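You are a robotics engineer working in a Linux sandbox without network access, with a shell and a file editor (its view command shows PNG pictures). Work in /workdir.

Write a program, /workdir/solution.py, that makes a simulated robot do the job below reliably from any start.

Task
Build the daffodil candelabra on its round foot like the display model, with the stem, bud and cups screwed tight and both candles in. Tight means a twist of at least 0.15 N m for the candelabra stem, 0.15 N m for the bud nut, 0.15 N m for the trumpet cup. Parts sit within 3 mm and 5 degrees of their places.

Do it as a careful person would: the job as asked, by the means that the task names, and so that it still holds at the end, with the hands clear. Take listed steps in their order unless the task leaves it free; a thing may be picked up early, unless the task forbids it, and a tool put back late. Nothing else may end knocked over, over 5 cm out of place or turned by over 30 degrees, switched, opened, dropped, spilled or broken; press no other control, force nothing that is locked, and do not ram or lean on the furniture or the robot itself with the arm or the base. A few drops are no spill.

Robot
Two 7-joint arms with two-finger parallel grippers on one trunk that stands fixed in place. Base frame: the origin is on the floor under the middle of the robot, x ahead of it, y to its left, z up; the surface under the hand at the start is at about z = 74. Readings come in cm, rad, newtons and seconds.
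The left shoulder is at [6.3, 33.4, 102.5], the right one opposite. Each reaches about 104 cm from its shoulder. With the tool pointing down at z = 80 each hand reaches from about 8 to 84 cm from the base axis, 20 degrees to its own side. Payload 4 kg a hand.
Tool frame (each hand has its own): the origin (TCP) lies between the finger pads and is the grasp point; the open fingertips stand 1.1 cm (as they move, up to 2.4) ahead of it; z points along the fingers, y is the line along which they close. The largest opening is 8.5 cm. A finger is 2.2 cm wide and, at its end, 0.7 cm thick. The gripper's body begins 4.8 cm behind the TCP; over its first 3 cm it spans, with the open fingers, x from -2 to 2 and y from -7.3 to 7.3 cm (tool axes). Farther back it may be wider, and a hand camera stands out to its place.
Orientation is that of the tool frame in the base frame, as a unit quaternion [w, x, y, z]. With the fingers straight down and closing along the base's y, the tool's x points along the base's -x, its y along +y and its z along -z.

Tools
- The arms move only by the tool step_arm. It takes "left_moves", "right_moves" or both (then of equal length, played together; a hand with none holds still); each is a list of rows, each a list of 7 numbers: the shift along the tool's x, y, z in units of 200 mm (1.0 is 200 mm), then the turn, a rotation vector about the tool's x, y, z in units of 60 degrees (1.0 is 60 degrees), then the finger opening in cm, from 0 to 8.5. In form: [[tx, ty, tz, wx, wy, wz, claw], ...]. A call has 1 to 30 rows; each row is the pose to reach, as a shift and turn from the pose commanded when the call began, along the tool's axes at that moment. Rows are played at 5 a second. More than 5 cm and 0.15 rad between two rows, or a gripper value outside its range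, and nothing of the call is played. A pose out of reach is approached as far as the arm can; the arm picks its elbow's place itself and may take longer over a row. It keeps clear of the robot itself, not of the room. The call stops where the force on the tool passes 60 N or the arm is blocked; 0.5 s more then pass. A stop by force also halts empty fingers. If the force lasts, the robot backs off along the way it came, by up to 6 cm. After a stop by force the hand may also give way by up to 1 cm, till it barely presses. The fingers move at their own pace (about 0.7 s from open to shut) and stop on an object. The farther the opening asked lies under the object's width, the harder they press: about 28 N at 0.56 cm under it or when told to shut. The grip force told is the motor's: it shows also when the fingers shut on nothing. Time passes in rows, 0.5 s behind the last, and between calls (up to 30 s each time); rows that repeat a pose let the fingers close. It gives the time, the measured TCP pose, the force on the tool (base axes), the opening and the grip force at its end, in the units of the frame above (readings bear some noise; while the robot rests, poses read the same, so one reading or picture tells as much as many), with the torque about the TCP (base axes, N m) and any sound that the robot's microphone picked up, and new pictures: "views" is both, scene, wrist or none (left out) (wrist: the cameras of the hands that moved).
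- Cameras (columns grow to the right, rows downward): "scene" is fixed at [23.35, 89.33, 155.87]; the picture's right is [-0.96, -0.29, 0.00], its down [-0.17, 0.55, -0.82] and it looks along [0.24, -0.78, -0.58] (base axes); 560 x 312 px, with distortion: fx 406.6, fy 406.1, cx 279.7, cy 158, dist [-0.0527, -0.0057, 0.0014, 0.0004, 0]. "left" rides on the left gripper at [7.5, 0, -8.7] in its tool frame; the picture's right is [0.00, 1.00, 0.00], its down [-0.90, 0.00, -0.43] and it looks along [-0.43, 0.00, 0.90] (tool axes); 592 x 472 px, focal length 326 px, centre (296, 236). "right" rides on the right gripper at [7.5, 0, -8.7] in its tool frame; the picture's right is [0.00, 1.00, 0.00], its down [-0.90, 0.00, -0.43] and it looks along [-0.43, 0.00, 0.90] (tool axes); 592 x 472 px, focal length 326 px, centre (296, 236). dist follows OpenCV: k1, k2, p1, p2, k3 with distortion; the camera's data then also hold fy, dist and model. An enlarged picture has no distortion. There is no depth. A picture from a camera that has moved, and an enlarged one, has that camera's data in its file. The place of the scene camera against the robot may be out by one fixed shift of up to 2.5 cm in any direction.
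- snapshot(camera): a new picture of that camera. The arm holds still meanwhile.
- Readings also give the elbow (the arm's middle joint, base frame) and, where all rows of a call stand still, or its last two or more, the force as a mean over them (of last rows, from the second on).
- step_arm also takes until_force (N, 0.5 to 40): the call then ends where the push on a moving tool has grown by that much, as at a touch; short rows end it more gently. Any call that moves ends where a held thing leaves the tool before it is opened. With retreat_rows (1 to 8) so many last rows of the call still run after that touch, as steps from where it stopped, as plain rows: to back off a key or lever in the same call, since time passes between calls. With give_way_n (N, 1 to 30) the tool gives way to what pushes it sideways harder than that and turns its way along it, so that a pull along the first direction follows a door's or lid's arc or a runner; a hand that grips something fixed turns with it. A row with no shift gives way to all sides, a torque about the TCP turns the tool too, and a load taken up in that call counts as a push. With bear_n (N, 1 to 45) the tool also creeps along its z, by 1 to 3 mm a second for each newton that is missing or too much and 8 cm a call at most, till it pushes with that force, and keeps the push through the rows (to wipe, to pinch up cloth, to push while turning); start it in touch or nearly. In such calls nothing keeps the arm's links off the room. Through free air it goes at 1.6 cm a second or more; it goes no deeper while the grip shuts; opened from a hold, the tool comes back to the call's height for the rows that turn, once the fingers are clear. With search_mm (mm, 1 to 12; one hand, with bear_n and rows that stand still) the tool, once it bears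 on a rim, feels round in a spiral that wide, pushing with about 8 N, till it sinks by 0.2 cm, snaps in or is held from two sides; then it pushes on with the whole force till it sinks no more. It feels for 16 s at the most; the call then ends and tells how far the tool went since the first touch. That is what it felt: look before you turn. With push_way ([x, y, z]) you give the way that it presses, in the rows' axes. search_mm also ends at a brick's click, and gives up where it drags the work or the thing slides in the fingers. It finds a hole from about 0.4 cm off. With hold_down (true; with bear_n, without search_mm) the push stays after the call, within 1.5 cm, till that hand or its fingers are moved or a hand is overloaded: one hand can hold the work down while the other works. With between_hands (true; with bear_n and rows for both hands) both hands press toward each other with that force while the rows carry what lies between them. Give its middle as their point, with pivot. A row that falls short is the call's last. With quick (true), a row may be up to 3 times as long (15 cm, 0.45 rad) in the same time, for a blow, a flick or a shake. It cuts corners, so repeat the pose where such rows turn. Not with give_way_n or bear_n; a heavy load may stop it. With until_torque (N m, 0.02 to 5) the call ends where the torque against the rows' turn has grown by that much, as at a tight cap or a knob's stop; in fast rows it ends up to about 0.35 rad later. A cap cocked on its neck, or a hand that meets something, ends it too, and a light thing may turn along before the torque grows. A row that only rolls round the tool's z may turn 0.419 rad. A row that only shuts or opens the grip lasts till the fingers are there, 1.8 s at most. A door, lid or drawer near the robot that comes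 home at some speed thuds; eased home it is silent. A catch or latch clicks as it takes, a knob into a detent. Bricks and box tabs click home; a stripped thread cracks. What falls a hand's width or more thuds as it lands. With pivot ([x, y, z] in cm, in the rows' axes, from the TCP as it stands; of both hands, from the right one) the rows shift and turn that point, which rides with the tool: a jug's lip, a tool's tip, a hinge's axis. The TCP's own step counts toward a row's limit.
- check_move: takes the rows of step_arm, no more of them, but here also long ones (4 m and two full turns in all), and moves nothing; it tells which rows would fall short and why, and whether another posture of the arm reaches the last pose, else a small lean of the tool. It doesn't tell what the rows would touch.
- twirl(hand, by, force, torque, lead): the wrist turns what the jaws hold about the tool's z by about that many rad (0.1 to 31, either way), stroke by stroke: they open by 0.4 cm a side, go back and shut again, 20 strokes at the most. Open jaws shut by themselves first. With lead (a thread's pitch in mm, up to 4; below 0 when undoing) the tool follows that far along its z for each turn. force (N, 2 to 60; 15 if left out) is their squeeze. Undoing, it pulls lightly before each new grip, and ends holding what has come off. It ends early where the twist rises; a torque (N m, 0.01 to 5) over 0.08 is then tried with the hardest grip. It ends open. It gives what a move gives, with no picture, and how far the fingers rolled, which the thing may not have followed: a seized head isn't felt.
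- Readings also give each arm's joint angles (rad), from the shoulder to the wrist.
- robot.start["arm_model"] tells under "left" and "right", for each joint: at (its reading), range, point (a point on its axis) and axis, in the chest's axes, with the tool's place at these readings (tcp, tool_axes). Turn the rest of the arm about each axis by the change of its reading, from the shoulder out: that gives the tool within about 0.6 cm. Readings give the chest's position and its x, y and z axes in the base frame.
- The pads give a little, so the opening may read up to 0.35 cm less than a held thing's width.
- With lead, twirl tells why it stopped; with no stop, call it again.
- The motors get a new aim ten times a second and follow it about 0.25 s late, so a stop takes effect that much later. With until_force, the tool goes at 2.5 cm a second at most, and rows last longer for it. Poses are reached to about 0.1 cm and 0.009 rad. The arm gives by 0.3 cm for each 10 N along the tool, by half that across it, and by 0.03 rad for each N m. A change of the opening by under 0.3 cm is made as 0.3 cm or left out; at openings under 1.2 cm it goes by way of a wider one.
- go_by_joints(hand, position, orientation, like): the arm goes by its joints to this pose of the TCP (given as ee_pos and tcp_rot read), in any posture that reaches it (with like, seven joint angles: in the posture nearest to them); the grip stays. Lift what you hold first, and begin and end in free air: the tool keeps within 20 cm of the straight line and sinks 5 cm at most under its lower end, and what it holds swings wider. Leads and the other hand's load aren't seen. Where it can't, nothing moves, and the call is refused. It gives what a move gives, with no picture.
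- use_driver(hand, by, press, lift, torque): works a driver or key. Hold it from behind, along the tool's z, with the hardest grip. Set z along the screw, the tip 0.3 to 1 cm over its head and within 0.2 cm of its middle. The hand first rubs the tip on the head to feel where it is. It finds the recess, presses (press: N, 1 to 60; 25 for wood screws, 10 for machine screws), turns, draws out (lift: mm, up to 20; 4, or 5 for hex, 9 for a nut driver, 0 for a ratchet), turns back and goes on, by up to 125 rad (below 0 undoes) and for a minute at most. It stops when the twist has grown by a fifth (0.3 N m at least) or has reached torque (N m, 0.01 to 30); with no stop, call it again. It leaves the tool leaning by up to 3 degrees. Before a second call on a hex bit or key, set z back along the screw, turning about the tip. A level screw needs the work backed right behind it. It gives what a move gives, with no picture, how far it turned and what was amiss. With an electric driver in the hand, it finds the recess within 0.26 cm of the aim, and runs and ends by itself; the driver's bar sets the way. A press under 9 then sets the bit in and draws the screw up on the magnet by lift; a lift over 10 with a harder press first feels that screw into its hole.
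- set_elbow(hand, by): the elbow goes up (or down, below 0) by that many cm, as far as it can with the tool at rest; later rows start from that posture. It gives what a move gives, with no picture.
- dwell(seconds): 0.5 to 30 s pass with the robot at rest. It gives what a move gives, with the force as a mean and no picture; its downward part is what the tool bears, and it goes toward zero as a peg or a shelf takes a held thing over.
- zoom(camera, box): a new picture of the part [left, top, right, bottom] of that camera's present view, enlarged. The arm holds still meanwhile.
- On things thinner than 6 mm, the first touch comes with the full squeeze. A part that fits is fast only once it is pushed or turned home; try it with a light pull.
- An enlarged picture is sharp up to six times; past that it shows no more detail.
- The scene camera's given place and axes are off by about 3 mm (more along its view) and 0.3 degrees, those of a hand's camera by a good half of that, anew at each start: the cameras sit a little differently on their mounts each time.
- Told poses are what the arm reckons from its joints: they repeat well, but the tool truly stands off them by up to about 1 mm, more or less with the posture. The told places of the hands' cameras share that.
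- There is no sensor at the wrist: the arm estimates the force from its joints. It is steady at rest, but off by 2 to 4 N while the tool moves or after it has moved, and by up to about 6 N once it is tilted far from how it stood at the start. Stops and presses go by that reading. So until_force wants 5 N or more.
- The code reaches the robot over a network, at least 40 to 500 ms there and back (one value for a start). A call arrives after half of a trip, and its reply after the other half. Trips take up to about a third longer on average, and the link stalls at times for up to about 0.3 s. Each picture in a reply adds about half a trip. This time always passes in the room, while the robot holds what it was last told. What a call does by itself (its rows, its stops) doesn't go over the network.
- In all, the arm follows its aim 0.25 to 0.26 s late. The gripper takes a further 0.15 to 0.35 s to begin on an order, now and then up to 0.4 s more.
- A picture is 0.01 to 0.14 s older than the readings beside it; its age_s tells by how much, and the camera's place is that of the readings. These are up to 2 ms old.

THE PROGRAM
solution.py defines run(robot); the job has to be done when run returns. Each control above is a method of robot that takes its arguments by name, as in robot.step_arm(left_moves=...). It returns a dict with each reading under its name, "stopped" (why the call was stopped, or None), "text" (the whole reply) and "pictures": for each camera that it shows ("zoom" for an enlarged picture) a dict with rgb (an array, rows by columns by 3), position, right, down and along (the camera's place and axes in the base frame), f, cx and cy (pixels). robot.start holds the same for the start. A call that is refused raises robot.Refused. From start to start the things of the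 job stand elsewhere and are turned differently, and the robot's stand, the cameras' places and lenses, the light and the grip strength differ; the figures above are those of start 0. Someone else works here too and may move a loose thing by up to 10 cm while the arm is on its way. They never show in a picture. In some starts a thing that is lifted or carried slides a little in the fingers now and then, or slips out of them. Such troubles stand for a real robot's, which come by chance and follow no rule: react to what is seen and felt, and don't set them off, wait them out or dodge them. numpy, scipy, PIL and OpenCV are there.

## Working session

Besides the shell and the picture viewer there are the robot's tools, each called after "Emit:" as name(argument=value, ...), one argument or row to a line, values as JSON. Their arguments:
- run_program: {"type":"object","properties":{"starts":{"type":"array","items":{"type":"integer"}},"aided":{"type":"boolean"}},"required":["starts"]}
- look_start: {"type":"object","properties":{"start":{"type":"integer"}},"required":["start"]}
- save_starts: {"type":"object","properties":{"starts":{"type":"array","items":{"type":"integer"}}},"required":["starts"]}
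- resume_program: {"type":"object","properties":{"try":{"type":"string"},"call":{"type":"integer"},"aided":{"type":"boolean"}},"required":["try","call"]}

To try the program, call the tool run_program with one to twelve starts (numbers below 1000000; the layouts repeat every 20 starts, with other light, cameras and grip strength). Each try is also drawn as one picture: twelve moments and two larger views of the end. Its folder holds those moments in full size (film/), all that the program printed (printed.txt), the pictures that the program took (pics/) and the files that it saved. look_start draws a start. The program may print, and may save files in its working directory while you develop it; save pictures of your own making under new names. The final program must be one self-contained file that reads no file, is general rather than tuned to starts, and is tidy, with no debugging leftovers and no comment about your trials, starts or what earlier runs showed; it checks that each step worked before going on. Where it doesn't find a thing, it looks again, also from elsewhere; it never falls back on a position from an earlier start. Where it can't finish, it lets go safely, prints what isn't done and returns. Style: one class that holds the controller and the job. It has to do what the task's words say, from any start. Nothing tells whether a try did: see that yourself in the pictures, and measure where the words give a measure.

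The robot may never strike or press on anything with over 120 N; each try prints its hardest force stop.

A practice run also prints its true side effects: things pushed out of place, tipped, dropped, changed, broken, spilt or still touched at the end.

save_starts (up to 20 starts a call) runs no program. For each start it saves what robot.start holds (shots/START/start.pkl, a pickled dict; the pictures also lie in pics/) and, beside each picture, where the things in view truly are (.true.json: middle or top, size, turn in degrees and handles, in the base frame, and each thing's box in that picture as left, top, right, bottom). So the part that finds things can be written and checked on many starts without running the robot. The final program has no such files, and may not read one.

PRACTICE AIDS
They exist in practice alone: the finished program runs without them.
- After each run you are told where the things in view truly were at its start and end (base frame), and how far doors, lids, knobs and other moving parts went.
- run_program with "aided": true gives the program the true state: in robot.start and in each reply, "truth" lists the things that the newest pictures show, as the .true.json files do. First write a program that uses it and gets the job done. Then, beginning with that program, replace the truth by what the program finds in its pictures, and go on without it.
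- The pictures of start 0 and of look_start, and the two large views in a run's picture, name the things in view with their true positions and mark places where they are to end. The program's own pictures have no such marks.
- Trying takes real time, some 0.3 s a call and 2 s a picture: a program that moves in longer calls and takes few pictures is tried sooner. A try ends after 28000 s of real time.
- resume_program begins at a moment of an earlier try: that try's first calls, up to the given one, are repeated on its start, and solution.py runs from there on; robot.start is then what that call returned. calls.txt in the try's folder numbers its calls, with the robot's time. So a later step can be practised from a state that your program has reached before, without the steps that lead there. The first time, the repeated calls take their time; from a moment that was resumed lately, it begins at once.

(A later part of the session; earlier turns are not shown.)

View /workdir/view/a.png

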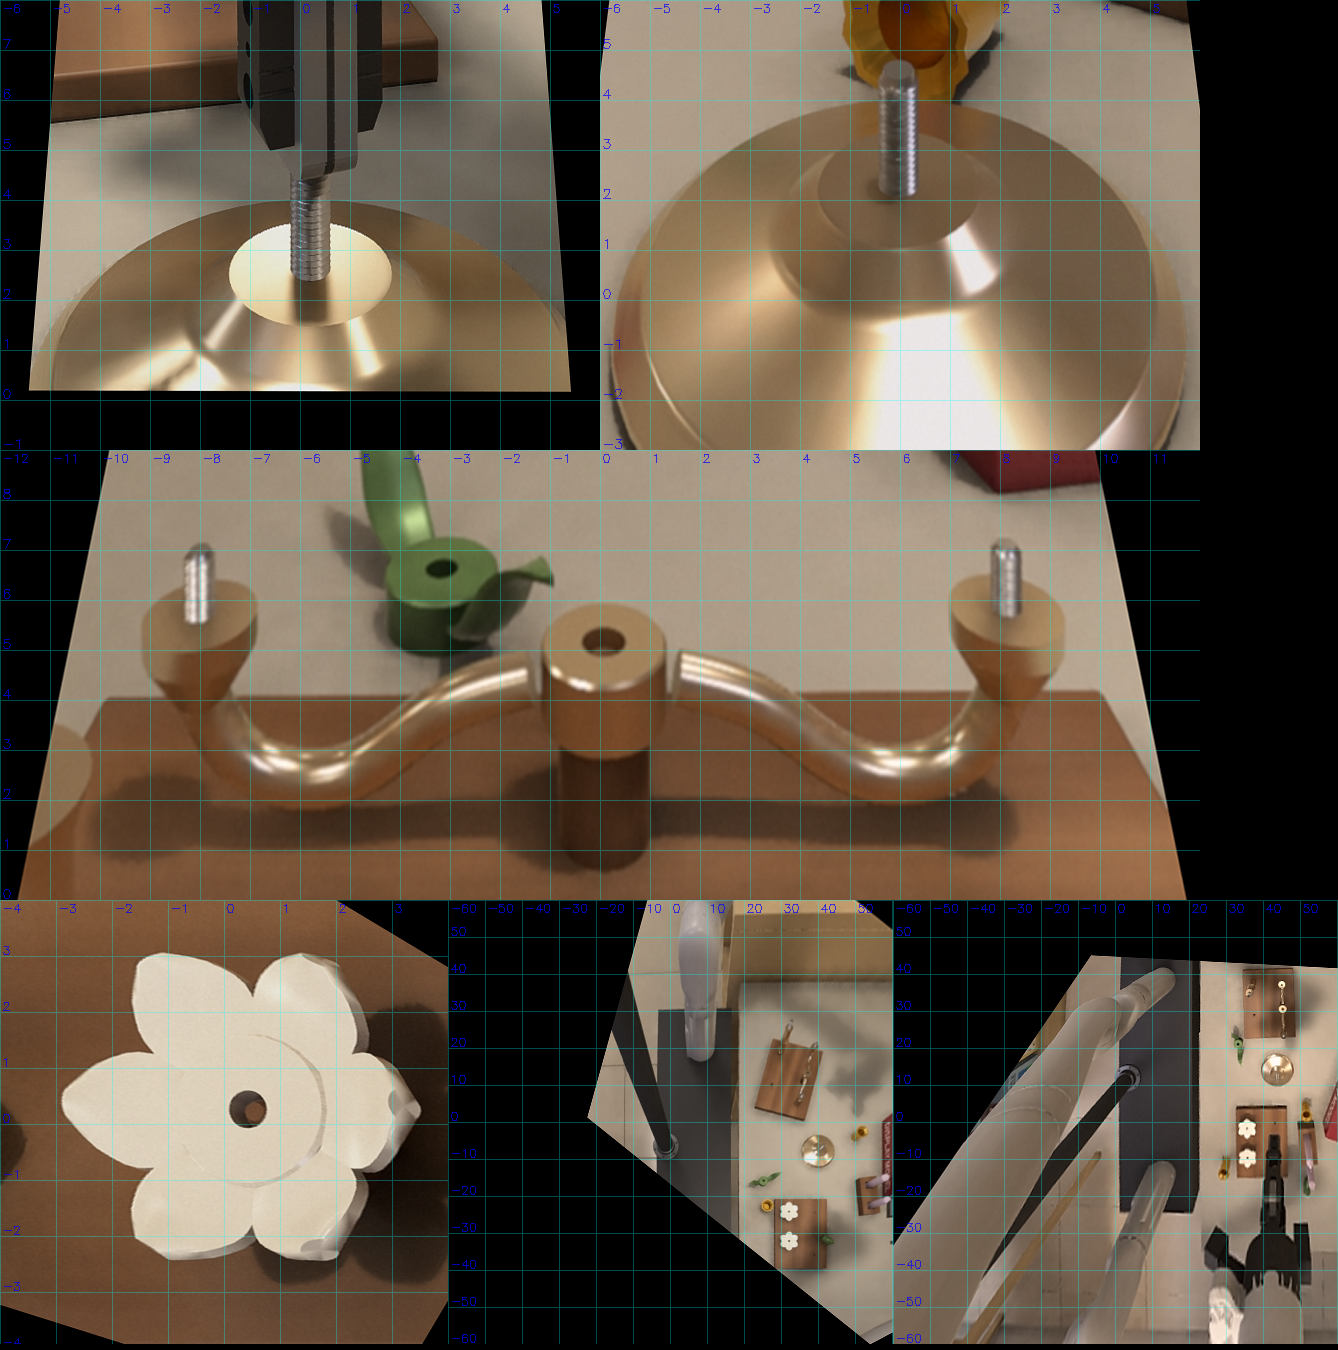

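```bash
cd /workdir; mkdir -p src; cat > src/10_geometry.py <<'E'
"""Build the daffodil candelabra on its foot. Lengths in cm, angles in rad."""
from types import SimpleNamespace

import cv2
import numpy as np
from scipy.spatial.transform import Rotation

TABLE = 74.0
HANDS = ("left", "right")
SIDE = {"left": 1, "right": -1}
OTHER = {"left": "right", "right": "left"}
UP = np.array([0.0, 0.0, 1.0])
FINGERS_DOWN = np.diag([-1.0, 1.0, -1.0])
WIDE_OPEN = 8.5


# ---------------------------------------------------------------- poses

def unit(v):
    return v / np.maximum(np.linalg.norm(v, axis=-1, keepdims=True), 1e-9)


def wrap(angle, period=2 * np.pi):
    return (angle + period / 2) % period - period / 2


def level(angle):
    return np.array([np.cos(angle), np.sin(angle), 0.0])


def bearing(v):
    return float(np.arctan2(v[1], v[0]))


def turn(rotvec):
    return cv2.Rodrigues(np.array(rotvec, float))[0]


def rotvec_of(axes):
    return Rotation.from_matrix(axes).as_rotvec()


def pose(position=(0, 0, 0), axes=None):
    out = np.eye(4)
    out[:3, 3] = position
    if axes is not None:
        out[:3, :3] = axes
    return out


def upright(position, yaw=0.0):
    return pose(position, turn(yaw * UP))


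def inverse(frame):
    return pose(-frame[:3, :3].T @ frame[:3, 3], frame[:3, :3].T)


def place(frame, points):
    return np.asarray(points, float) @ frame[:3, :3].T + frame[:3, 3]


def shifted(frame, shift):
    return pose(frame[:3, 3] + shift, frame[:3, :3])


def swing(a, b):
    """The shortest rotation vector that takes direction a to direction b."""
    axis = np.cross(a, b)
    return unit(axis) * np.arctan2(np.linalg.norm(axis), a @ b)


def tilt_of(frame):
    return float(np.arccos(np.clip(frame[2, 2], -1, 1)))


def tool_pose(position, yaw, lean=(0, 0, 0)):
    """Fingers down, turned by yaw, then leaned by a level rotation vector."""
    return pose(position, turn(lean) @ turn(yaw * UP) @ FINGERS_DOWN)


def yaw_and_lean(tool):
    lean = swing(-UP, tool[:3, 2])
    return bearing(turn(-lean) @ -tool[:3, 0]), lean


# ---------------------------------------------------------------- the arms

WRIST_LENGTH = 31.0
ARM_REACH = 72.0


def arm_chain(start, hand):
    model = start["arm_model"][hand]
    chest = pose(start["chest position"], np.array(start["chest axes"]).T)
    return SimpleNamespace(
        side=SIDE[hand], at=np.array(model["at"]), limits=np.array(model["range"]),
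        points=place(chest, model["point"]), axes=unit(np.array(model["axis"]) @ chest[:3, :3].T),
        tool=chest @ pose(model["tcp"], np.array(model["tool_axes"]).T))


def forward(chain, joints):
    """The tool's pose and each joint's point and axis."""
    axes, shift, points, ways = np.eye(3), np.zeros(3), [], []
    for point, axis, angle in zip(chain.points, chain.axes, joints - chain.at):
        points.append(axes @ point + shift)
        ways.append(axes @ axis)
        axes = axes @ turn(axis * angle)
        shift = points[-1] - axes @ point
    return pose(shift, axes) @ chain.tool, np.array(points), np.array(ways)


def to_wrist(chain, tool):
    """From the shoulder to the wrist's middle."""
    return tool[:3, 3] - WRIST_LENGTH * tool[:3, 2] - chain.points[1]


def wrist_roll(chain, tool):
    """Roughly the last joint's angle with the elbow up; clockwise from above is positive."""
    return wrap(bearing(to_wrist(chain, tool)) + np.pi - yaw_and_lean(tool)[0])


def elbow_up_joints(chain, tool):
    """Joint angles that reach a pose with the elbow up and room to spare, or None."""
    wrist = to_wrist(chain, tool)
    if not 30 < np.linalg.norm(wrist) < ARM_REACH:
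        return None
    joints = np.array([-chain.side * bearing(wrist), 0.6, 0, 1.3, 0, 1.2,
                       chain.side * wrist_roll(chain, tool)])
    free = [0, 1, 3, 4, 5, 6]
    for _ in range(20):
        now, points, ways = forward(chain, joints)
        error = np.r_[(tool[:3, 3] - now[:3, 3]) / 30, rotvec_of(tool[:3, :3] @ now[:3, :3].T)]
        if np.linalg.norm(error) < 5e-3:
            joints = wrap(joints)
            inside = np.all((joints > chain.limits[:, 0] + 0.15) & (joints < chain.limits[:, 1] - 0.15))
            return joints if inside and joints[5] > 0.3 else None
        jacobian = np.c_[np.cross(ways, now[:3, 3] - points) / 30, ways].T[:, free]
        step = np.linalg.solve(jacobian.T @ jacobian + 1e-3 * np.eye(6), jacobian.T @ error)
        joints[free] += step * min(1, 0.6 / np.abs(step).max())
    return None


def fingertip(opening):
    """How far the fingertips stand ahead of the TCP."""
    return 2.43 - 5.7 * (1 - np.sqrt(1 - ((opening / 2 - 0.55) / 5.7) ** 2))


def hand_boxes(opening):
    """The hand in the tool frame, as rows of low corner, high corner and rounding."""
    half, tip = opening / 2, fingertip(opening)
    finger = np.array([[-1.1, half, tip - 3.75, 1.1, half + 0.7, tip, 0],
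                       [-1.1, half + 0.6, tip - 3.75, 1.1, half + 1.3, tip - 0.6, 0],
                       [-1.5, half, tip - 5.2, 1.5, half + 3.6, tip - 3.75, 0],
                       [-1.9, 0.6 * half, tip - 6.8, 1.9, 5.3 + 0.52 * half, tip - 5.2, 0]])
    mirrored = finger[:, [0, 4, 2, 3, 1, 5, 6]] * [1, -1, 1, 1, -1, 1, 1]
    spread = 6.4 + 0.12 * opening
    body = [[-2.0, -spread, -9.5, 2.0, spread, -4.7, 0],
            [0, 0, -22, 0, 0, -11.5, 3.9],
            [0, 0, -33, 0, 0, -26, 5.0],
            [3.7, -1.6, -11.8, 9.9, 1.6, -7.9, 0],
            [3.5, -4.7, -16, 8.0, 4.7, -13.4, 0],
            [-5.5, -1.7, -12, -3.5, 1.7, -7.9, 0]]
    return np.vstack([finger, mirrored, body])


def box_corners(boxes):
    picks = [[x, y, z] for x in (0, 3) for y in (1, 4) for z in (2, 5)]
    return boxes[:, picks]


def clearance(tool, boxes, points):
    """The least distance from a hand's boxes to the table and to the points."""
    heights = place(tool, box_corners(boxes))[..., 2] - boxes[:, 6:] - TABLE
    local = place(inverse(tool), points)
    local = local[(np.abs(local[:, :2]).max(1) < 16) & (local[:, 2] < boxes[:, 5].max() + 6)]
    if not len(local):
        return min(heights.min(), 6.0)
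    outside = np.maximum(boxes[:, None, :3] - local, local - boxes[:, None, 3:6])
    gaps = np.linalg.norm(np.maximum(outside, 0), axis=2) + np.minimum(outside.max(2), 0) - boxes[:, 6:]
    return min(heights.min(), gaps.min(), 6.0)


def box_points(low, high, spacing=1.0):
    """Points on the faces of a box."""
    ticks = [np.linspace(a, b, max(2, int((b - a) / spacing) + 2)) for a, b in zip(low, high)]
    grid = np.stack(np.meshgrid(*ticks, indexing="ij"), -1).reshape(-1, 3)
    return grid[np.any((grid == low) | (grid == high), axis=1)]


def hand_points(opening):
    return np.vstack([box_points(box[:3] - 0.85 * box[6], box[3:6] + 0.85 * box[6], 1.6)
                      for box in hand_boxes(opening)])

E
cat > src/20_parts.py <<'E'

# ---------------------------------------------------------------- the parts
# A part's frame lies in the middle of its underside, z up along its axis, x along its length.
# Its shape is made of turned bodies (outlines of radius and height, from below, round the
# outside, to the top) and of tubes (chains of x, y, z and radius).

def turned(outline, at=(0, 0, 0)):
    return SimpleNamespace(outline=np.array(outline, float), at=np.array(at, float))


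def stud(radius, base, top):
    return [(radius, base), (radius, top - 0.12), (radius - 0.12, top), (0, top)]


def both_ways(chain):
    chain = np.array(chain, float)
    return [chain, chain * [-1, 1, 1, 1]]


ARM_SPAN = 8.0
ARM_END = [(0, 0.4), (0.45, 0.4), (1.1, 1.4), (1.1, 2.1)] + stud(0.3, 2.1, 3.4)
ARM_TUBE = [(1.5, 0, 0.75, 0.45), (2.5, 0, 0.5, 0.45), (3.3, 0, 0.05, 0.45), (4.2, 0, -0.65, 0.45),
            (5.0, 0, -1.1, 0.45), (5.9, 0, -1.25, 0.45), (6.8, 0, -1.0, 0.45), (7.5, 0, -0.4, 0.45),
            (7.9, 0, 0.4, 0.45)]
LEAF = [(1.5, 0, 0.8, 0.3), (2.3, 0, 1.2, 0.5), (3.0, 0, 2.0, 0.65), (3.6, 0, 3.0, 0.65),
        (4.3, 0, 3.7, 0.5), (5.0, 0, 3.95, 0.3), (5.6, 0, 4.1, 0.1)]

SHAPES = {
    "foot": SimpleNamespace(tubes=[], bodies=[turned(
        [(0, 0), (5.55, 0), (5.55, 0.25), (5.0, 0.65), (2.5, 1.55), (1.6, 2.25)] + stud(0.4, 2.25, 4.7))]),
    "collar": SimpleNamespace(tubes=both_ways(LEAF), bodies=[turned(
        [(0.44, 0), (1.5, 0), (1.5, 1.5), (0.44, 1.5), (0.44, 0)])]),
    "stem": SimpleNamespace(tubes=[], bodies=[turned(
        [(0, 0), (1.15, 0), (1.15, 1.1), (0.95, 1.7), (0.95, 3.6), (1.25, 4.4), (0.95, 5.2), (0.95, 7.8),
         (1.15, 8.5)] + stud(0.4, 8.5, 10.8))]),
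    "arm": SimpleNamespace(tubes=both_ways(ARM_TUBE), bodies=[
        turned([(0.44, 0), (1.25, 0), (1.25, 1.5), (0.44, 1.5), (0.44, 0)]),
        turned(ARM_END, (ARM_SPAN, 0, 0)), turned(ARM_END, (-ARM_SPAN, 0, 0))]),
    "bud": SimpleNamespace(tubes=[], bodies=[turned(
        [(0, 0), (1.15, 0), (1.15, 1.2), (1.3, 2.0), (0.9, 3.4), (0.05, 4.2), (0, 4.2)])]),
    "petals": SimpleNamespace(tubes=[], bodies=[turned(
        [(0.34, 0), (2.0, 0), (2.9, 0.5), (2.9, 0.75), (1.4, 0.35), (1.35, 0.45), (0.34, 0.45), (0.34, 0)])]),
    "cup": SimpleNamespace(tubes=[], bodies=[turned(
        [(0, 0), (1.25, 0), (1.25, 1.0), (1.5, 1.5), (1.5, 3.1), (1.83, 3.8), (1.65, 3.8), (1.1, 3.1),
         (1.1, 1.45), (0, 1.45)])]),
    "candle": SimpleNamespace(tubes=[], bodies=[turned(
        [(0, 0), (1.05, 0), (1.05, 8.8), (0.3, 10.0), (0, 10.0)])]),
}

# How a part is gripped: the height on its axis, its width there, how far the fingertips reach
# past that point, and the period of the closing direction round the axis (None: any direction).
GRIPS = {
    "foot": SimpleNamespace(height=3.7, width=0.8, bite=1.0, period=None),
    "collar": SimpleNamespace(height=0.85, width=3.0, bite=0.6, period=np.pi),
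    "stem": SimpleNamespace(height=8.2, width=2.3, bite=1.4, period=None),
    "arm": SimpleNamespace(height=0.8, width=2.5, bite=0.8, period=np.pi),
    "bud": SimpleNamespace(height=2.0, width=2.6, bite=1.0, period=None),
    "petals": SimpleNamespace(height=0.4, width=5.4, bite=0.8, period=np.pi / 3),
    "cup": SimpleNamespace(height=2.8, width=3.4, bite=1.0, period=None),
    "candle": SimpleNamespace(height=7.8, width=2.1, bite=1.4, period=None),
}


def shape_points(kind, spacing=0.6):
    """Points all over a part's surface."""
    clouds = []
    for body in SHAPES[kind].bodies:
        for a, b in zip(body.outline[:-1], body.outline[1:]):
            for radius, height in np.linspace(a, b, int(np.linalg.norm(b - a) / spacing) + 2)[1:]:
                angles = np.linspace(0, 2 * np.pi, int(2 * np.pi * radius / spacing) + 1, endpoint=False)
                clouds.append(body.at + np.c_[radius * np.cos(angles), radius * np.sin(angles),
                                              np.full_like(angles, height)])
    for chain in SHAPES[kind].tubes:
        for way in np.vstack([np.eye(3), -np.eye(3)]):
            clouds.append(chain[:, :3] + chain[:, 3:] * way)
    return np.vstack(clouds)


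CLOUDS = {kind: shape_points(kind) for kind in SHAPES}

E
```

```text
(no output)
```

```bash
cd /workdir; cat > src/50_control.py <<'E'

# ---------------------------------------------------------------- the robot and the job

# The hand camera in the tool frame: columns are the picture's right, its down and the view.
CAMERA = pose((7.54, 0.03, -8.74), np.array([[0, -0.9023, -0.4311], [1, 0, 0], [0, -0.4311, 0.9023]]))


class CandelabraBuilder:
    def __init__(self, robot):
        self.robot = robot
        self.state = robot.start
        self.chains = {hand: arm_chain(robot.start, hand) for hand in HANDS}
        self.claw = {hand: WIDE_OPEN for hand in HANDS}
        self.held = {hand: None for hand in HANDS}
        self.mount = {hand: CAMERA for hand in HANDS}
        self.parts = []
        self.fixtures = np.zeros((0, 3))

    # ------------------------------------------------------------ moving

    def call(self, control, **arguments):
        reply = getattr(self.robot, control)(**arguments)
        if "left_ee_pos" in reply:
            self.state = reply
        return reply

    def tool(self, hand):
        w, x, y, z = self.state[hand + "_tcp_rot"]
        return pose(self.state[hand + "_ee_pos"], Rotation.from_quat([x, y, z, w]).as_matrix())

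    def opening(self, hand):
        return self.state[hand + "_gripper_width"]

    def roll(self, hand):
        return SIDE[hand] * self.state[hand + "_joint angles"][6]

    def play(self, hand, poses, **options):
        """Go through the poses, one a row. Gives the reason for a stop, or None."""
        for first in range(0, len(poses), 30):
            back, rows, last = inverse(self.tool(hand)), [], np.zeros(3)
            for goal in poses[first:first + 30]:
                step = back @ goal
                rotvec = rotvec_of(step[:3, :3])
                if rotvec @ last < 0 and np.linalg.norm(last) > 2:
                    rotvec -= 2 * np.pi * unit(rotvec)
                last = rotvec
                rows.append([*map(float, step[:3, 3] / 20), *map(float, rotvec * 3 / np.pi), self.claw[hand]])
            stopped = self.call("step_arm", **{hand + "_moves": rows}, **options)["stopped"]
            if stopped:
                return stopped
        return None

    def line(self, hand, goal, stride=3.0, **options):
        start = self.tool(hand)
        shift, rotvec = goal[:3, 3] - start[:3, 3], rotvec_of(goal[:3, :3] @ start[:3, :3].T)
        count = int(max(np.linalg.norm(shift) / stride, np.linalg.norm(rotvec) / 0.12)) + 1
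        return self.play(hand, [pose(start[:3, 3] + share * shift, turn(share * rotvec) @ start[:3, :3])
                                for share in np.arange(1, count + 1) / count], **options)

    def settle(self, hand, goal, tries=3):
        """Take out what the last move fell short by."""
        for _ in range(tries):
            error = inverse(self.tool(hand)) @ goal
            if np.linalg.norm(error[:3, 3]) < 0.03 and np.linalg.norm(rotvec_of(error[:3, :3])) < 0.005:
                return
            self.line(hand, goal)

    def set_claw(self, hand, opening):
        self.claw[hand] = float(np.clip(opening, 0, WIDE_OPEN))
        self.call("step_arm", **{hand + "_moves": [[0, 0, 0, 0, 0, 0, self.claw[hand]]]})

    def obstacles(self, hand, without=()):
        other = OTHER[hand]
        clouds = [self.fixtures, place(self.tool(other), hand_points(self.opening(other)))]
        clouds += [place(part.frame, CLOUDS[part.kind]) for part in self.parts
                   if part.frame is not None and part is not self.held[hand]
                   and not any(part is skipped for skipped in without)]
        return np.vstack(clouds)

    def loaded_boxes(self, hand):
        """The hand's boxes, with one round what it holds."""
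        part = self.held[hand]
        if part is None:
            return hand_boxes(self.claw[hand])
        cloud = place(part.in_hand, CLOUDS[part.kind])
        return np.vstack([hand_boxes(self.opening(hand)), [*cloud.min(0), *cloud.max(0), 0]])

    def route(self, hand, goal):
        """Poses from here to the goal: straight if there is room, else over what is in the way."""
        chain, ends = self.chains[hand], []
        joints = elbow_up_joints(chain, goal)
        last_roll = wrist_roll(chain, goal) if joints is None else chain.side * joints[6]
        for tool, roll in ((self.tool(hand), self.roll(hand)), (goal, last_roll)):
            yaw, lean = yaw_and_lean(tool)
            about = bearing(to_wrist(chain, tool)) + np.pi - roll
            ends.append(np.r_[tool[:3, 3], about + wrap(yaw - about), lean])
        boxes, points = self.loaded_boxes(hand), self.obstacles(hand)
        stride = 3.0 if self.held[hand] else 4.2
        end_gaps = [clearance(tool, boxes, points) for tool in (self.tool(hand), goal)]
        best = (-np.inf, None)
        for rise in (None, 0, 3, 6, 10, 14, 19, 25, 32):
            corners = list(ends)
            if rise is not None:
                top = max(ends[0][2], ends[1][2]) + rise
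                corners[1:1] = [np.r_[end[:2], top, end[3:]] for end in ends]
            stations = [corners[0]]
            for a, b in zip(corners[:-1], corners[1:]):
                angle = abs(b[3] - a[3]) + np.linalg.norm(b[4:] - a[4:])
                count = int(np.ceil(max(np.linalg.norm(b[:3] - a[:3]) / stride, angle / 0.14)))
                stations += list(np.linspace(a, b, count + 1)[1:])
            poses = [self.within_reach(hand, tool_pose(s[:3], s[3], s[4:])) for s in stations]
            checks = poses[1:] + [pose((a[:3, 3] + b[:3, 3]) / 2, b[:3, :3]) for a, b in zip(poses, poses[1:])]
            spare = np.inf
            for tool in checks:
                wanted = min([2.0] + [gap + 0.3 * np.linalg.norm(tool[:2, 3] - end[:2]) - 0.2
                                      for gap, end in zip(end_gaps, ends)])
                spare = min(spare, clearance(tool, boxes, points) - wanted)
                if spare <= best[0]:
                    break
            if spare > best[0]:
                best = (spare, poses[1:])
            if spare >= 0:
                break
        return best[1]

    def within_reach(self, hand, tool):
        wrist = to_wrist(self.chains[hand], tool)
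        spread = np.linalg.norm(wrist[:2])
        excess = spread - np.sqrt(max(ARM_REACH ** 2 - wrist[2] ** 2, 1))
        return shifted(tool, -max(excess, 0) * np.r_[wrist[:2], 0] / spread)

    def travel(self, hand, goal, **options):
        return self.play(hand, self.route(hand, goal), **options)

    def park(self, hand):
        self.claw[hand] = WIDE_OPEN if self.tool(hand)[2, 3] > TABLE + 28 else self.claw[hand]
        self.travel(hand, tool_pose((32, SIDE[hand] * 42, TABLE + 30), np.pi + SIDE[hand] * 0.5))

    def effort(self, hand, tool):
        """How awkward a pose is for the arm; infinite if it is out of reach."""
        chain = self.chains[hand]
        joints = elbow_up_joints(chain, tool)
        if joints is None:
            return np.inf
        stretch = max(0, np.linalg.norm(to_wrist(chain, tool)) - 64) / 8
        return stretch + 0.15 * abs(joints[6]) + 1.5 * max(0, abs(joints[6]) - 2.0)

    # ------------------------------------------------------------ looking

    def picture(self, hand, centre=None, radius=None):
        """A picture by a hand's camera; enlarged to a ball round the centre if one is given."""
        if centre is None:
            return self.as_view(hand, self.call("snapshot", camera=hand)["pictures"][hand])
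        lens = self.robot.start["pictures"][hand]
        height, width = lens["rgb"].shape[:2]
        x, y, z = place(inverse(self.tool(hand) @ self.mount[hand]), centre)
        half = np.clip(lens["f"] * radius * np.linalg.norm([x, y, z]) / z ** 2, height / 12, height / 2 - 1)
        wide = half * width / height
        column = np.clip(lens["cx"] + lens["f"] * x / z, wide, width - wide)
        row = np.clip(lens["cy"] + lens["f"] * y / z, half, height - half)
        box = [float(edge) for edge in (column - wide, row - half, column + wide, row + half)]
        return self.as_view(hand, self.call("zoom", camera=hand, box=box)["pictures"]["zoom"])

    def as_view(self, hand, picture):
        told = pose(picture["position"], np.c_[picture["right"], picture["down"], picture["along"]])
        tool = told @ inverse(CAMERA)
        return SimpleNamespace(rgb=picture["rgb"], f=picture["f"], centre=np.array([picture["cx"], picture["cy"]]),
                               tool=tool, frame=tool @ self.mount[hand], opening=self.opening(hand))

    def viewpoints(self, hand, centre, yaw=None):
        """Two tool poses, side by side, from which the camera sees a point from close by."""
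        boxes, points = self.loaded_boxes(hand), self.obstacles(hand)
        if yaw is None:
            yaw = yaw_and_lean(self.tool(hand))[0]
        options = [(abs(extra) * 0.5 + abs(ahead - 5.5) * 0.06 + (height - 17) * 0.1 + lean * 3,
                    yaw + extra, ahead, height, lean)
                   for extra in np.radians(np.arange(-180, 180, 20)) for ahead in (2.0, 5.5, 9.0)
                   for height in (17, 20, 24, 29, 36) for lean in (0, 0.3, 0.6)]
        best = (np.inf, None)
        for cost, angle, ahead, height, lean in sorted(options):
            if cost >= best[0]:
                break
            tools = []
            for aside in (6.5, -6.5):
                axes = tool_pose((0, 0, 0), angle, -lean * level(angle + np.pi / 2))[:3, :3]
                tools.append(pose(centre - axes @ (CAMERA[:3, 3] + (-ahead, aside, height)), axes))
            if all(clearance(tool, boxes, points) > 1.8 for tool in tools):
                cost += max(self.effort(hand, tool) for tool in tools)
                if cost < best[0]:
                    best = (cost, tools)
        if best[1] is None:
            return None
        return sorted(best[1], key=lambda tool: np.linalg.norm(tool[:3, 3] - self.tool(hand)[:3, 3]))

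    # ------------------------------------------------------------ planning grips

    def grips(self, part):
        """Tool poses in the part's frame that grip it, each with a cost."""
        grip, lying = GRIPS[part.kind], tilt_of(part.frame) > 0.6
        if grip.period:
            yaws = np.arange(0, 2 * np.pi - 0.1, grip.period)
        elif lying:
            yaws = bearing(part.frame[2, :2]) + np.array([0, np.pi])
        else:
            yaws = np.radians(np.arange(0, 360, 15))
        options = []
        for yaw in yaws:
            for lean in np.radians([0, 12, 24, 35, 45, 55, 65, 78, 90, -12, -24, -35, -45, -55, -65, -78, -90]):
                axes = turn(yaw * UP) @ FINGERS_DOWN @ turn([0, lean, 0])
                way = part.frame[:3, :3] @ axes
                if way[2, 2] > -0.45:
                    continue
                for cost, bite, aside in ((0, grip.bite, 0), (0.4, 0.7, 0.3), (0.8, 0.45, 0.45)):
                    offset = (aside * np.sign(way[2, 0]), 0, bite - fingertip(grip.width))
                    options.append((cost + 3 * abs(lean) + 3 * (1 + way[2, 2]),
                                    pose(grip.height * UP + axes @ offset, axes)))
        return sorted(options, key=lambda option: option[0])

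    def plan_pick(self, part, seats):
        """The hand, grip and opening that take the part and can bring it to one of the seats."""
        width, best = GRIPS[part.kind].width, (np.inf, None)
        own = place(part.frame, CLOUDS[part.kind])
        points = {hand: self.obstacles(hand, [part]) for hand in HANDS}
        for cost, grip in self.grips(part):
            if cost >= best[0]:
                break
            tool = part.frame @ grip
            for hand in HANDS:
                total = cost + self.effort(hand, tool) + max(0, -SIDE[hand] * tool[1, 3]) / 25
                if total >= best[0]:
                    continue
                for play in (1.8, 1.0):
                    boxes = hand_boxes(width + play)
                    gap = min(clearance(tool @ pose((0, 0, -back)), boxes, points[hand]) + 0.1 * back
                              for back in (0, 2, 4.5))
                    if gap > 0.5:
                        break
                gap = min(gap, clearance(tool, hand_boxes(width), points[hand]))
                if gap < 0.12 or clearance(tool, boxes[[2, 3, 6, 7, 8, 9, 11, 13]], own) < 0.3:
                    continue
                total += 2 * max(0, 0.8 - gap)
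                if total < best[0]:
                    total += self.plan_put(hand, part, inverse(grip), seats, best[0] - total)[0]
                if total < best[0]:
                    best = (total, (hand, grip, width + play))
        return best[1]

    def plan_put(self, hand, part, in_hand, seats, limit=np.inf):
        """The cost and the seat, of those given, that suits a part which sits so in the hand."""
        boxes = hand_boxes(GRIPS[part.kind].width + 1.2)
        points, best = self.obstacles(hand, [part]), (limit, None)
        for seat in seats:
            tool = seat @ inverse(in_hand)
            cost = max(self.effort(hand, tool), self.effort(hand, shifted(tool, 4 * UP)))
            if cost >= best[0]:
                continue
            gap = min(clearance(tool, boxes, points), clearance(tool @ pose((0, 0, -4)), boxes, points))
            cost += 0.7 * max(0, 2.0 - gap)
            if gap > 0.1 and cost < best[0]:
                best = (cost, seat)
        return best if best[1] is not None else (np.inf, None)

    def plan_hold(self, hand, foot, busy):
        """Where a hand can press on the foot's slope while the other sweeps through the busy points."""
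        boxes, best = hand_boxes(0), (np.inf, None)
        points = np.vstack([self.obstacles(hand, [foot]), busy])
        for angle in np.radians(np.arange(0, 360, 12)):
            for lean in np.radians([44, 50, 56, 62]):
                outward = level(angle)
                axes = tool_pose((0, 0, 0), angle, lean * level(angle + np.pi / 2))[:3, :3]
                touch = foot.frame[:3, 3] + 3.9 * outward + 1.05 * UP
                tool = pose(touch - axes @ (-1.1, 0, fingertip(0)), axes)
                cost = self.effort(hand, tool)
                if cost >= best[0]:
                    continue
                gap = min(clearance(shifted(tool, back * outward + lift * UP), boxes[2:4], points)
                          for back, lift in ((0, 0), (0, 1)))
                gap = min([gap] + [clearance(shifted(tool, back * outward + lift * UP), boxes[8:], points)
                                   for back, lift in ((0, 0), (0, 1), (3, 2.5), (6, 4))])
                tips = clearance(shifted(tool, UP), boxes[[0, 1, 4, 5, 6, 7]], points)
                cost += max(0, 3 - gap) + max(0, 1.5 - tips)
                if min(gap, tips) > 0.6 and cost < best[0]:
                    best = (cost, (tool, outward))
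        return best

E
cat > dev/job_aided.py <<'E'
    # ---- aided job
    def truth(self, part):
        names={'foot':'candelabra foot','collar':'leaf collar','stem':'candelabra stem','arm':'candelabra arm','bud':'bud nut','petals':'petal ring','cup':'trumpet cup','candle':'lilac candle'}
        c=[t for t in self.state.get('truth',[]) if t['name']==names[part.kind]]
        if not c: return None
        ref=place(part.frame,(0,0,2)) if part.frame is not None else None
        return min(c,key=lambda t:np.linalg.norm(np.array(t['centre'])-ref))
    def frame_of(self,kind,t,views=None):
        H={'foot':2.35,'collar':2.1,'stem':5.4,'arm':0.85,'bud':2.1,'petals':.4,'cup':1.9,'candle':5}[kind]
        c=np.array(t['centre'],float)
        if t['tilt']<40: return upright(c-H*UP,np.radians(t['yaw']))
        az=0
        if views:
            pts=[]
            for v in views:
                im=cv2.cvtColor(v.rgb,cv2.COLOR_RGB2HSV)
                m=((im[...,0]>35)&(im[...,0]<80)&(im[...,1]>70)) if kind=='bud' else ((im[...,0]>14)&(im[...,0]<30)&(im[...,1]>170))
                r,cc=np.nonzero(m[::3,::3]); d=np.c_[(cc*3+.5-v.centre[0])/v.f,(r*3+.5-v.centre[1])/v.f,np.ones(len(r))]@v.frame[:3,:3].T
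                X=v.frame[:3,3]+d*((c[2]-v.frame[2,3])/d[:,2])[:,None]; X=X[np.linalg.norm(X-c,axis=1)<2.8]; pts.append(X[:,:2])
            X=np.vstack(pts); X=X-X.mean(0); w,V=np.linalg.eigh(X.T@X); a=V[:,1]
            sk=((X@a)*(X@V[:,0])**2).mean()
            if (sk>0)==(kind=='bud'): a=-a
            az=bearing(a)
        R=turn(az*UP)@turn([0,np.radians(t['tilt']),0])
        return pose(c-R[:,2]*H,R)
    def locate(self,hand,part,at=None,radius=None,yaw=None,tag='loc'):
        centre=place(part.frame,at if at is not None else CLOUDS[part.kind].mean(0)*[0,0,1])
        radius=radius or {'foot':6.5,'collar':6,'stem':5,'arm':9,'bud':3.5,'petals':4,'cup':3.5,'candle':5}[part.kind]
        vp=self.viewpoints(hand,centre,yaw); views=[]
        if vp is None: raise RuntimeError('no viewpoint')
        for k,tool in enumerate(vp):
            s=self.travel(hand,tool)
            if s: self.log('STOP',s); 
            if s and self.held[hand]: return False
            self.tag=f'{tag}_{part.kind}'
            if k==0 and tag=='loc':
                self.picture(hand); t=self.truth(part)
                if t and np.linalg.norm(np.array(t['centre'])[:2]-centre[:2])>2.5:
                    self.log('MOVED',part.kind,centre,t); part.frame=self.frame_of(part.kind,t); return self.locate(hand,part,at,radius,yaw,tag)
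            views.append(self.picture(hand,centre,radius))
        t=self.truth(part); self.log('located',part.kind,t and (t['centre'],t['yaw'],t['tilt']))
        if t: part.frame=self.frame_of(part.kind,t,views)
        return True
    def seats(self,kind,seat):
        per=GRIPS[kind].period or np.pi/9
        return [seat@upright((0,0,0),a) for a in np.arange(0,2*np.pi-.01,per)]
    def pick(self,part,seat):
        for attempt in range(3):
            plan=self.plan_pick(part,self.seats(part.kind,seat))
            if plan is None: raise RuntimeError('no grasp for '+part.kind)
            hand=plan[0]
            if self.tool(OTHER[hand])[1,3]*SIDE[hand]>-38: self.park(OTHER[hand])
            if self.tool(hand)[2,3]>100: self.claw[hand]=WIDE_OPEN
            self.locate(hand,part,yaw=yaw_and_lean(part.frame@plan[1])[0])
            plan=self.plan_pick(part,self.seats(part.kind,seat))
            if plan is None: raise RuntimeError('no grasp for '+part.kind)
            if plan[0]!=hand: self.park(hand)
            hand,grip,opening=plan
            tool=part.frame@grip; self.claw[hand]=opening
            self.log('pick',part.kind,hand,np.degrees(yaw_and_lean(tool)[0]).round(),np.degrees(tilt_of(tool@pose((0,0,0),FINGERS_DOWN))).round())
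            self.travel(hand,tool@pose((0,0,-4.5)))
            s=self.line(hand,tool,stride=1.0,until_force=12); self.settle(hand,tool,1); self.st(hand,'at grip')
            if s: self.log('STOP',s)
            self.set_claw(hand,0); self.st(hand,'gripped')
            if abs(self.opening(hand)-GRIPS[part.kind].width)>.7:
                self.set_claw(hand,opening); self.line(hand,tool@pose((0,0,-5))); continue
            self.held[hand]=part; part.in_hand=inverse(self.tool(hand))@part.frame
            s=self.line(hand,shifted(self.tool(hand),3.5*UP),stride=.8); self.st(hand,'lifted')
            if s: self.lost(hand,part,s); continue
            return hand
        raise RuntimeError('pick failed')
    def lost(self,hand,part,s):
        self.log('LOST',part.kind,s,self.state['text'].split('chest axes')[-1][:300]); self.held[hand]=None; self.set_claw(hand,8.5)
        part.frame=self.tool(hand)@part.in_hand
        self.tag='lost'; self.picture(hand); self.call('dwell',seconds=2); self.call('snapshot',camera='scene'); t=self.truth(part); self.log('after loss',t)
        if t is None: raise RuntimeError('gone')
        part.frame=self.frame_of(part.kind,t); part.frame[2,3]=max(part.frame[2,3],74)
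        if t['tilt']>40 and part.kind not in('bud','cup'): 
            self.locate(hand,part); raise RuntimeError('odd pose')
    def fit(self,part,base,at,tip,stop):
        for attempt in range(3):
            seat=base.frame@pose(at)
            if part.kind=='collar': seat=upright(seat[:3,3],0)
            if part.kind=='arm': seat=upright(seat[:3,3],bearing(self.get('collar').frame[:3,0]))
            hand=self.pick(part,seat)
            cost,s2=self.plan_put(hand,part,part.in_hand,self.seats(part.kind,seat))
            rel=inverse(upright(seat[:3,3]))@s2
            if not self.locate(hand,base,at=np.add(at,(0,0,tip/2)),radius=6.5 if base.kind=='foot' else 3.2,yaw=yaw_and_lean(s2@inverse(part.in_hand))[0],tag='target'):
                self.lost(hand,part,''); continue
            seat=upright(place(base.frame,at))@rel
            s=self.travel(hand,shifted(seat,(tip+1.5)*UP)@inverse(part.in_hand))
            if s: self.lost(hand,part,s); continue
            self.tag='held_'+part.kind; part.frame=self.tool(hand)@part.in_hand
            self.picture(hand,place(part.frame,CLOUDS[part.kind].mean(0)*[0,0,1]),{'collar':4,'stem':4.5,'arm':5,'candle':4.5,'petals':3.6}.get(part.kind,3))
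            t=self.truth(part); 
            if t:
                f=self.frame_of(part.kind,t); d=f[:3,3]-part.frame[:3,3]; self.log('in hand off',d.round(2),'tilt',t['tilt'],'yaw',t['yaw'])
                if np.linalg.norm(d)>.15 and t['tilt']<4: part.in_hand=inverse(self.tool(hand))@shifted(part.frame,d)
            hover=shifted(seat,(tip+.25)*UP)@inverse(part.in_hand)
            self.line(hand,hover,stride=.5); self.st(hand,'hover'); self.settle(hand,hover); self.st(hand,'settled'); self.log('  err',(self.tool(hand)[:3,3]-hover[:3,3]).round(2))
            self.tag='hover_'+part.kind; self.picture(hand,seat[:3,3]+tip*UP,3)
            s=self.line(hand,shifted(self.tool(hand),-(tip+.25-stop+.1)*UP),stride=.12,until_force=6); self.st(hand,'in')
            h=(self.tool(hand)@part.in_hand)[2,3]-seat[2,3]; self.log('  height over seat',round(h,2))
            if h>tip-.25:
                way=self.tool(hand)[:3,:3].T@-UP
                self.call('step_arm',**{hand+'_moves':[[0,0,0,0,0,0,0]]*3},bear_n=8,search_mm=4,push_way=[float(x) for x in way]); self.st(hand,'search'); self.log(self.state['text'].split('chest axes')[-1][:400])
                h=(self.tool(hand)@part.in_hand)[2,3]-seat[2,3]; self.log('  height over seat',round(h,2))
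            self.set_claw(hand,GRIPS[part.kind].width+1.2); self.held[hand]=None; part.frame=shifted(seat,stop*UP)
            self.tag='released_'+part.kind; self.picture(hand,place(part.frame,CLOUDS[part.kind].mean(0)*[0,0,1]),4); self.log('released',self.truth(part))
            if part.kind in('stem','bud','cup'): self.screw(hand,part,base); part.frame=seat
            self.line(hand,self.tool(hand)@pose((0,0,-5)))
            self.locate(hand,part,tag='done')
            if abs(part.frame[2,3]-seat[2,3])>.3: raise RuntimeError('not seated '+part.kind)
            return
        raise RuntimeError('fit failed')
    def screw(self,hand,part,base):
        grip=GRIPS[part.kind]; other=OTHER[hand]; chain=self.chains[hand]
        p=part.frame[:3,3]+(grip.height+fingertip(grip.width)-grip.bite)*UP
        opening=grip.width+.9
        centre=bearing(p-chain.points[1])+np.pi
        pts=self.obstacles(hand,[part]); boxes=hand_boxes(opening); opts=[]
        for mid in np.radians([0,30,-30,60,-60,90,-90]):
            tools=[tool_pose(p,centre-mid+a) for a in np.linspace(-1.3,1.3,7)]
            gap=min(clearance(t,boxes,pts) for t in tools)
            busy=np.vstack([place(t,hand_points(opening)) for t in tools]); busy=busy[busy[:,2]<p[2]+17]
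            c,hold=self.plan_hold(other,self.get('foot'),busy)
            opts.append((c+abs(mid)*.3+2*max(0,1.5-gap),mid,hold,gap))
            if opts[-1][0]<1.2: break
        c,mid,hold,gap=min(opts,key=lambda o:o[0]); self.log('hold plan',[(round(o[0],1),round(o[3],1)) for o in opts])
        first=tool_pose(p,centre-mid+1.3)
        if tilt_of(self.tool(hand)@pose((0,0,0),FINGERS_DOWN))>.05:
            self.line(hand,self.tool(hand)@pose((0,0,-5))); self.travel(hand,shifted(first,4*UP)); self.line(hand,first,stride=1.5)
        else:
            self.line(hand,tool_pose(p,yaw_and_lean(self.tool(hand))[0]))
            self.spin(hand,(-1.3+mid)-wrist_roll(chain,self.tool(hand)),0,opening)
        self.settle(hand,first); self.st(hand,'twirl start')
        tool,outward=hold; self.claw[other]=0.0
        s=self.travel(other,shifted(tool,6*outward+4*UP)); self.st(other,'prehold')
        s=self.line(other,shifted(tool,.6*UP),stride=1.5); self.st(other,'hold near'); self.log(' err',(self.tool(other)[:3,3]-tool[:3,3]).round(2),np.degrees(bearing(outward)).round(),np.degrees(tilt_of(tool@pose((0,0,0),FINGERS_DOWN))).round())
        way=self.tool(other)[:3,:3].T@-UP
        self.call('step_arm',**{other+'_moves':[[0,0,0,0,0,0,0]]*8},bear_n=22,hold_down=True,push_way=[float(x) for x in way]); self.st(other,'holding'); self.log(' err',(self.tool(other)[:3,3]-tool[:3,3]).round(2))
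        def tr():
            self.call('zoom',camera=hand,box=[150,120,450,360]); self.log('   ',[(t['name'][-6:],t['centre'],t['yaw']) for t in self.state['truth'] if t['name'] in('candelabra foot','leaf collar','candelabra stem','candelabra arm') and np.linalg.norm(np.array(t['centre'][:2])-p[:2])<10],(self.truth(part) or {}).get('centre'),(self.truth(part) or {}).get('yaw'))
        tr(); total=0
        for k in range(10):
            self.set_claw(hand,0); y0=yaw_and_lean(self.tool(hand))[0]
            s=self.spin(hand,2.6,.05,0,until_torque=.2); a=(y0-yaw_and_lean(self.tool(hand))[0]+.5)%(2*np.pi)-.5; total+=a; self.st(hand,f'stroke {a:.2f} {total:.2f}')
            if s or k in(0,4): tr()
            self.set_claw(hand,opening)
            self.spin(hand,-a,0,opening)
            if s and total>12: break
        self.set_claw(hand,0)
        s=self.spin(hand,.5,0,0,rate=.02,until_torque=.3); self.st(hand,'slow'); tr()
        self.call('twirl',hand=hand,by=.8,torque=.3,lead=1.0); self.st(hand,'twirl'); self.log(self.state['text'].split('chest axes')[-1][60:400].split('truth')[0]); self.claw[hand]=opening; tr(); self.st(other,'holder')
        self.line(other,shifted(tool,1.0*UP),stride=1); self.line(other,shifted(tool,6*outward+4*UP)); self.park(other)
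    def spin(self,hand,angle,dz,claw,rate=.4,**o):
        n=int(abs(angle)/rate)+1; self.claw[hand]=float(claw)
        return self.call('step_arm',**{hand+'_moves':[[0,0,dz*i/n/20,0,0,float(angle*i/n*3/np.pi),float(claw)] for i in range(1,n+1)]},**o)['stopped']
    def get(self,kind,k=0): return [p for p in self.parts if p.kind==kind][k]
    def log(self,*a):
        with open('log.txt','a') as f: print(f'[{self.state["t"]}]',*a,file=f)
    def st(self,h,tag):
        r=self.state; self.log(tag,h[0],'p',r[h+'_ee_pos'],'F',r[h+'_force'],'Tz',r[h+'_torque'][2],'w',r[h+'_gripper_width'],'g',r[h+'_grasp_force'],'q3',r[h+'_joint angles'][2],'q7',r[h+'_joint angles'][6],(r['stopped'] or '')[8:70])
    def job(self):
        names={'candelabra foot':'foot','leaf collar':'collar','candelabra stem':'stem','candelabra arm':'arm','bud nut':'bud','petal ring':'petals','trumpet cup':'cup','lilac candle':'candle'}
        seen={}
        def note():
            for t in self.state['truth']: seen[(t['name'],round(t['centre'][0]/2),round(t['centre'][1]/2))]=t
        note()
        self.fixtures=box_points(np.array([66,-30,74.]),np.array([70,40,106.]),2)
        def sv(hand,y):
            tool=tool_pose((47,SIDE[hand]*y,113),SIDE[hand]*np.pi/2); self.travel(hand,tool); self.st(hand,'survey'); self.tag='survey'; self.picture(hand); note()
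        def cal(hand):
            for side in(1,-1):
                self.tag='finger'; self.picture(hand,place(self.tool(hand),(0,side*4.8,-.8)),2.4)
        sv('right',38); sv('left',12); cal('left'); sv('left',42); sv('right',8); cal('right'); self.park('right')
        fx=[]
        for t in seen.values():
            if t['name'] in names:
                k=names[t['name']]; f=self.frame_of(k,t)
                if not any(p.kind==k and np.linalg.norm(p.frame[:3,3]-f[:3,3])<1.5 for p in self.parts): self.parts.append(SimpleNamespace(kind=k,frame=f,in_hand=None))
            else:
                f=upright((*t['centre'][:2],74),np.radians(t['yaw'])); sx,sy,sz=t['size']
                if t['name']=='parts board':
                    fx.append(place(f,box_points(np.array([-sx/2,-sy/2,1.39]),np.array([sx/2,sy/2,1.4]),1.0)))
                elif t['name']=='candle block': fx.append(place(f,box_points(np.array([-sx/2,-sy/2,0]),np.array([sx/2,sy/2,sz]),1.0)))
                elif t['name']=='finished display model':
                    fx.append(place(f,box_points(np.array([-13,-6.5,0]),np.array([13,6.5,5]),1.5))); fx.append(place(f,box_points(np.array([-11.2,-3,5]),np.array([11.2,3,32]),1.5)))
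        self.fixtures=np.vstack(fx)
        foot,collar,stem,arm,bud=[self.get(k) for k in('foot','collar','stem','arm','bud')]
        self.locate('left',foot)
        self.fit(collar,foot,(0,0,2.25),2.45,0)
        self.fit(stem,foot,(0,0,3.8),.9,.38)
        self.fit(arm,stem,(0,0,8.5),2.3,0)
        self.fit(bud,stem,(0,0,10.0),.8,.38)
        for k,x in enumerate((8,-8)): self.fit(self.get('petals',k),arm,(x,0,2.1),1.3,0)
        for k,x in enumerate((8,-8)): self.fit(self.get('cup',k),arm,(x,0,2.55),.85,.3)
        for k in(0,1): self.fit(self.get('candle',k),self.get('cup',k),(0,0,1.45),2.35,0)
        for h in HANDS: self.park(h)

_pic=CandelabraBuilder.picture
def _picture(self,hand,centre=None,radius=None):
    import pickle
    v=_pic(self,hand,centre,radius); self.n=getattr(self,'n',0)+1
    d=dict(vars(v)); d['rgb']=cv2.imencode('.png',v.rgb)[1]; d.update(hand=hand,truth=self.state.get('truth'),aim=centre,parts=[(p.kind,p.frame,p.in_hand if p is self.held[hand] else None) for p in self.parts],t=self.state['t'])
    pickle.dump(d,open(f'v{self.n:03d}_{self.tag}.pkl','wb')); return v
CandelabraBuilder.picture=_picture
def run(robot):
    import traceback
    b=CandelabraBuilder(robot)
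    try: b.job(); print('done')
    except Exception as e: b.log(traceback.format_exc()); print('FAILED',repr(e))
E
cat src/10_geometry.py src/20_parts.py src/50_control.py dev/job_aided.py > solution.py
cat > dev/fake.py <<'E'
"""kinematic stand-in for dry runs of the aided job"""
import sys,json,pickle,time,os; sys.path.insert(0,'/workdir')
import numpy as np, solution as S
class Fake:
    class Refused(Exception): pass
    def __init__(s,n):
        s.start=pickle.load(open(f'/workdir/shots/{n}/start.pkl','rb')); tr={}
        for c in('scene','left','right'):
            for t in json.load(open(f'/workdir/shots/{n}/pics/000_{c}.true.json'))['things']: tr[(t['name'],tuple(t['centre']))]=t
        s.start['truth']=list(tr.values()); s.s=dict(s.start); s.b=None
    def ret(s):
        s.s['stopped']=None; s.s['text']='chest axes'; s.s['truth']=[t for t in s.start['truth']] if s.b is None or not s.b.parts else []
        return dict(s.s)
    def step_arm(s,left_moves=None,right_moves=None,**k):
        for h,rows in(('left',left_moves),('right',right_moves)):
            if not rows: continue
            assert len(rows)<=30
            last=np.eye(4)
            for r in rows:
                T=S.pose(np.array(r[:3])*20,S.turn(np.array(r[3:6])*np.pi/3)); D=S.inverse(last)@T; last=T; w=S.rotvec_of(D[:3,:3])
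                assert np.linalg.norm(D[:3,3])<=5 and (np.linalg.norm(w)<=.15 or (np.linalg.norm(w[:2])<1e-6 and abs(w[2])<.419)),(D[:3,3],w)
            t=s.b.tool(h)@T; x,y,z,w=S.Rotation.from_matrix(t[:3,:3]).as_quat(); s.s[h+'_ee_pos']=list(t[:3,3].round(2)); s.s[h+'_tcp_rot']=[w,x,y,z]
            q=S.elbow_up_joints(s.b.chains[h],t); s.s[h+'_joint angles']=list(q.round(2)) if q is not None else [0]*6+[S.SIDE[h]*S.wrist_roll(s.b.chains[h],t)]
            s.s[h+'_gripper_width']=r[6]
            if r[6]==0:
                ps=[p for p in s.b.parts if p is s.b.held[h] or np.linalg.norm(S.place(p.frame,(0,0,S.GRIPS[p.kind].height))-t[:3,3])<2.2]
                if ps: s.s[h+'_gripper_width']=S.GRIPS[ps[-1].kind].width
            s.s['t']=round(s.s['t']+len(rows)/5+.7,1)
        return s.ret()
    def pic(s,camera):
        p=dict(s.start['pictures'][camera])
        if camera!='scene':
            c=s.b.tool(camera)@S.CAMERA; p.update(position=c[:3,3],right=c[:3,0],down=c[:3,1],along=c[:3,2],rgb=p['rgb'][:8,:8])
        r=s.ret(); r['pictures']={camera:p,'zoom':p}; return r
    def snapshot(s,camera): return s.pic(camera)
    def zoom(s,camera,box): return s.pic(camera)
    def twirl(s,**k): return s.ret()
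    def dwell(s,**k): return s.ret()
if __name__=='__main__':
    os.makedirs('/tmp/fk',exist_ok=True); os.chdir('/tmp/fk')
    for n in map(int,sys.argv[1:]):
        os.system('rm -f *'); f=Fake(n); b=S.CandelabraBuilder(f); f.b=b; t=time.time()
        try: b.job(); print(n,'ok',f.s['t'],round(time.time()-t))
        except RuntimeError as e: print(n,'FAIL',e,f.s['t'])
        os.system("grep -E 'pick|hold plan' log.txt | cut -c1-150")
E
python3 dev/fake.py 3
```

```text
3 FAIL no grasp for collar 19.1
```

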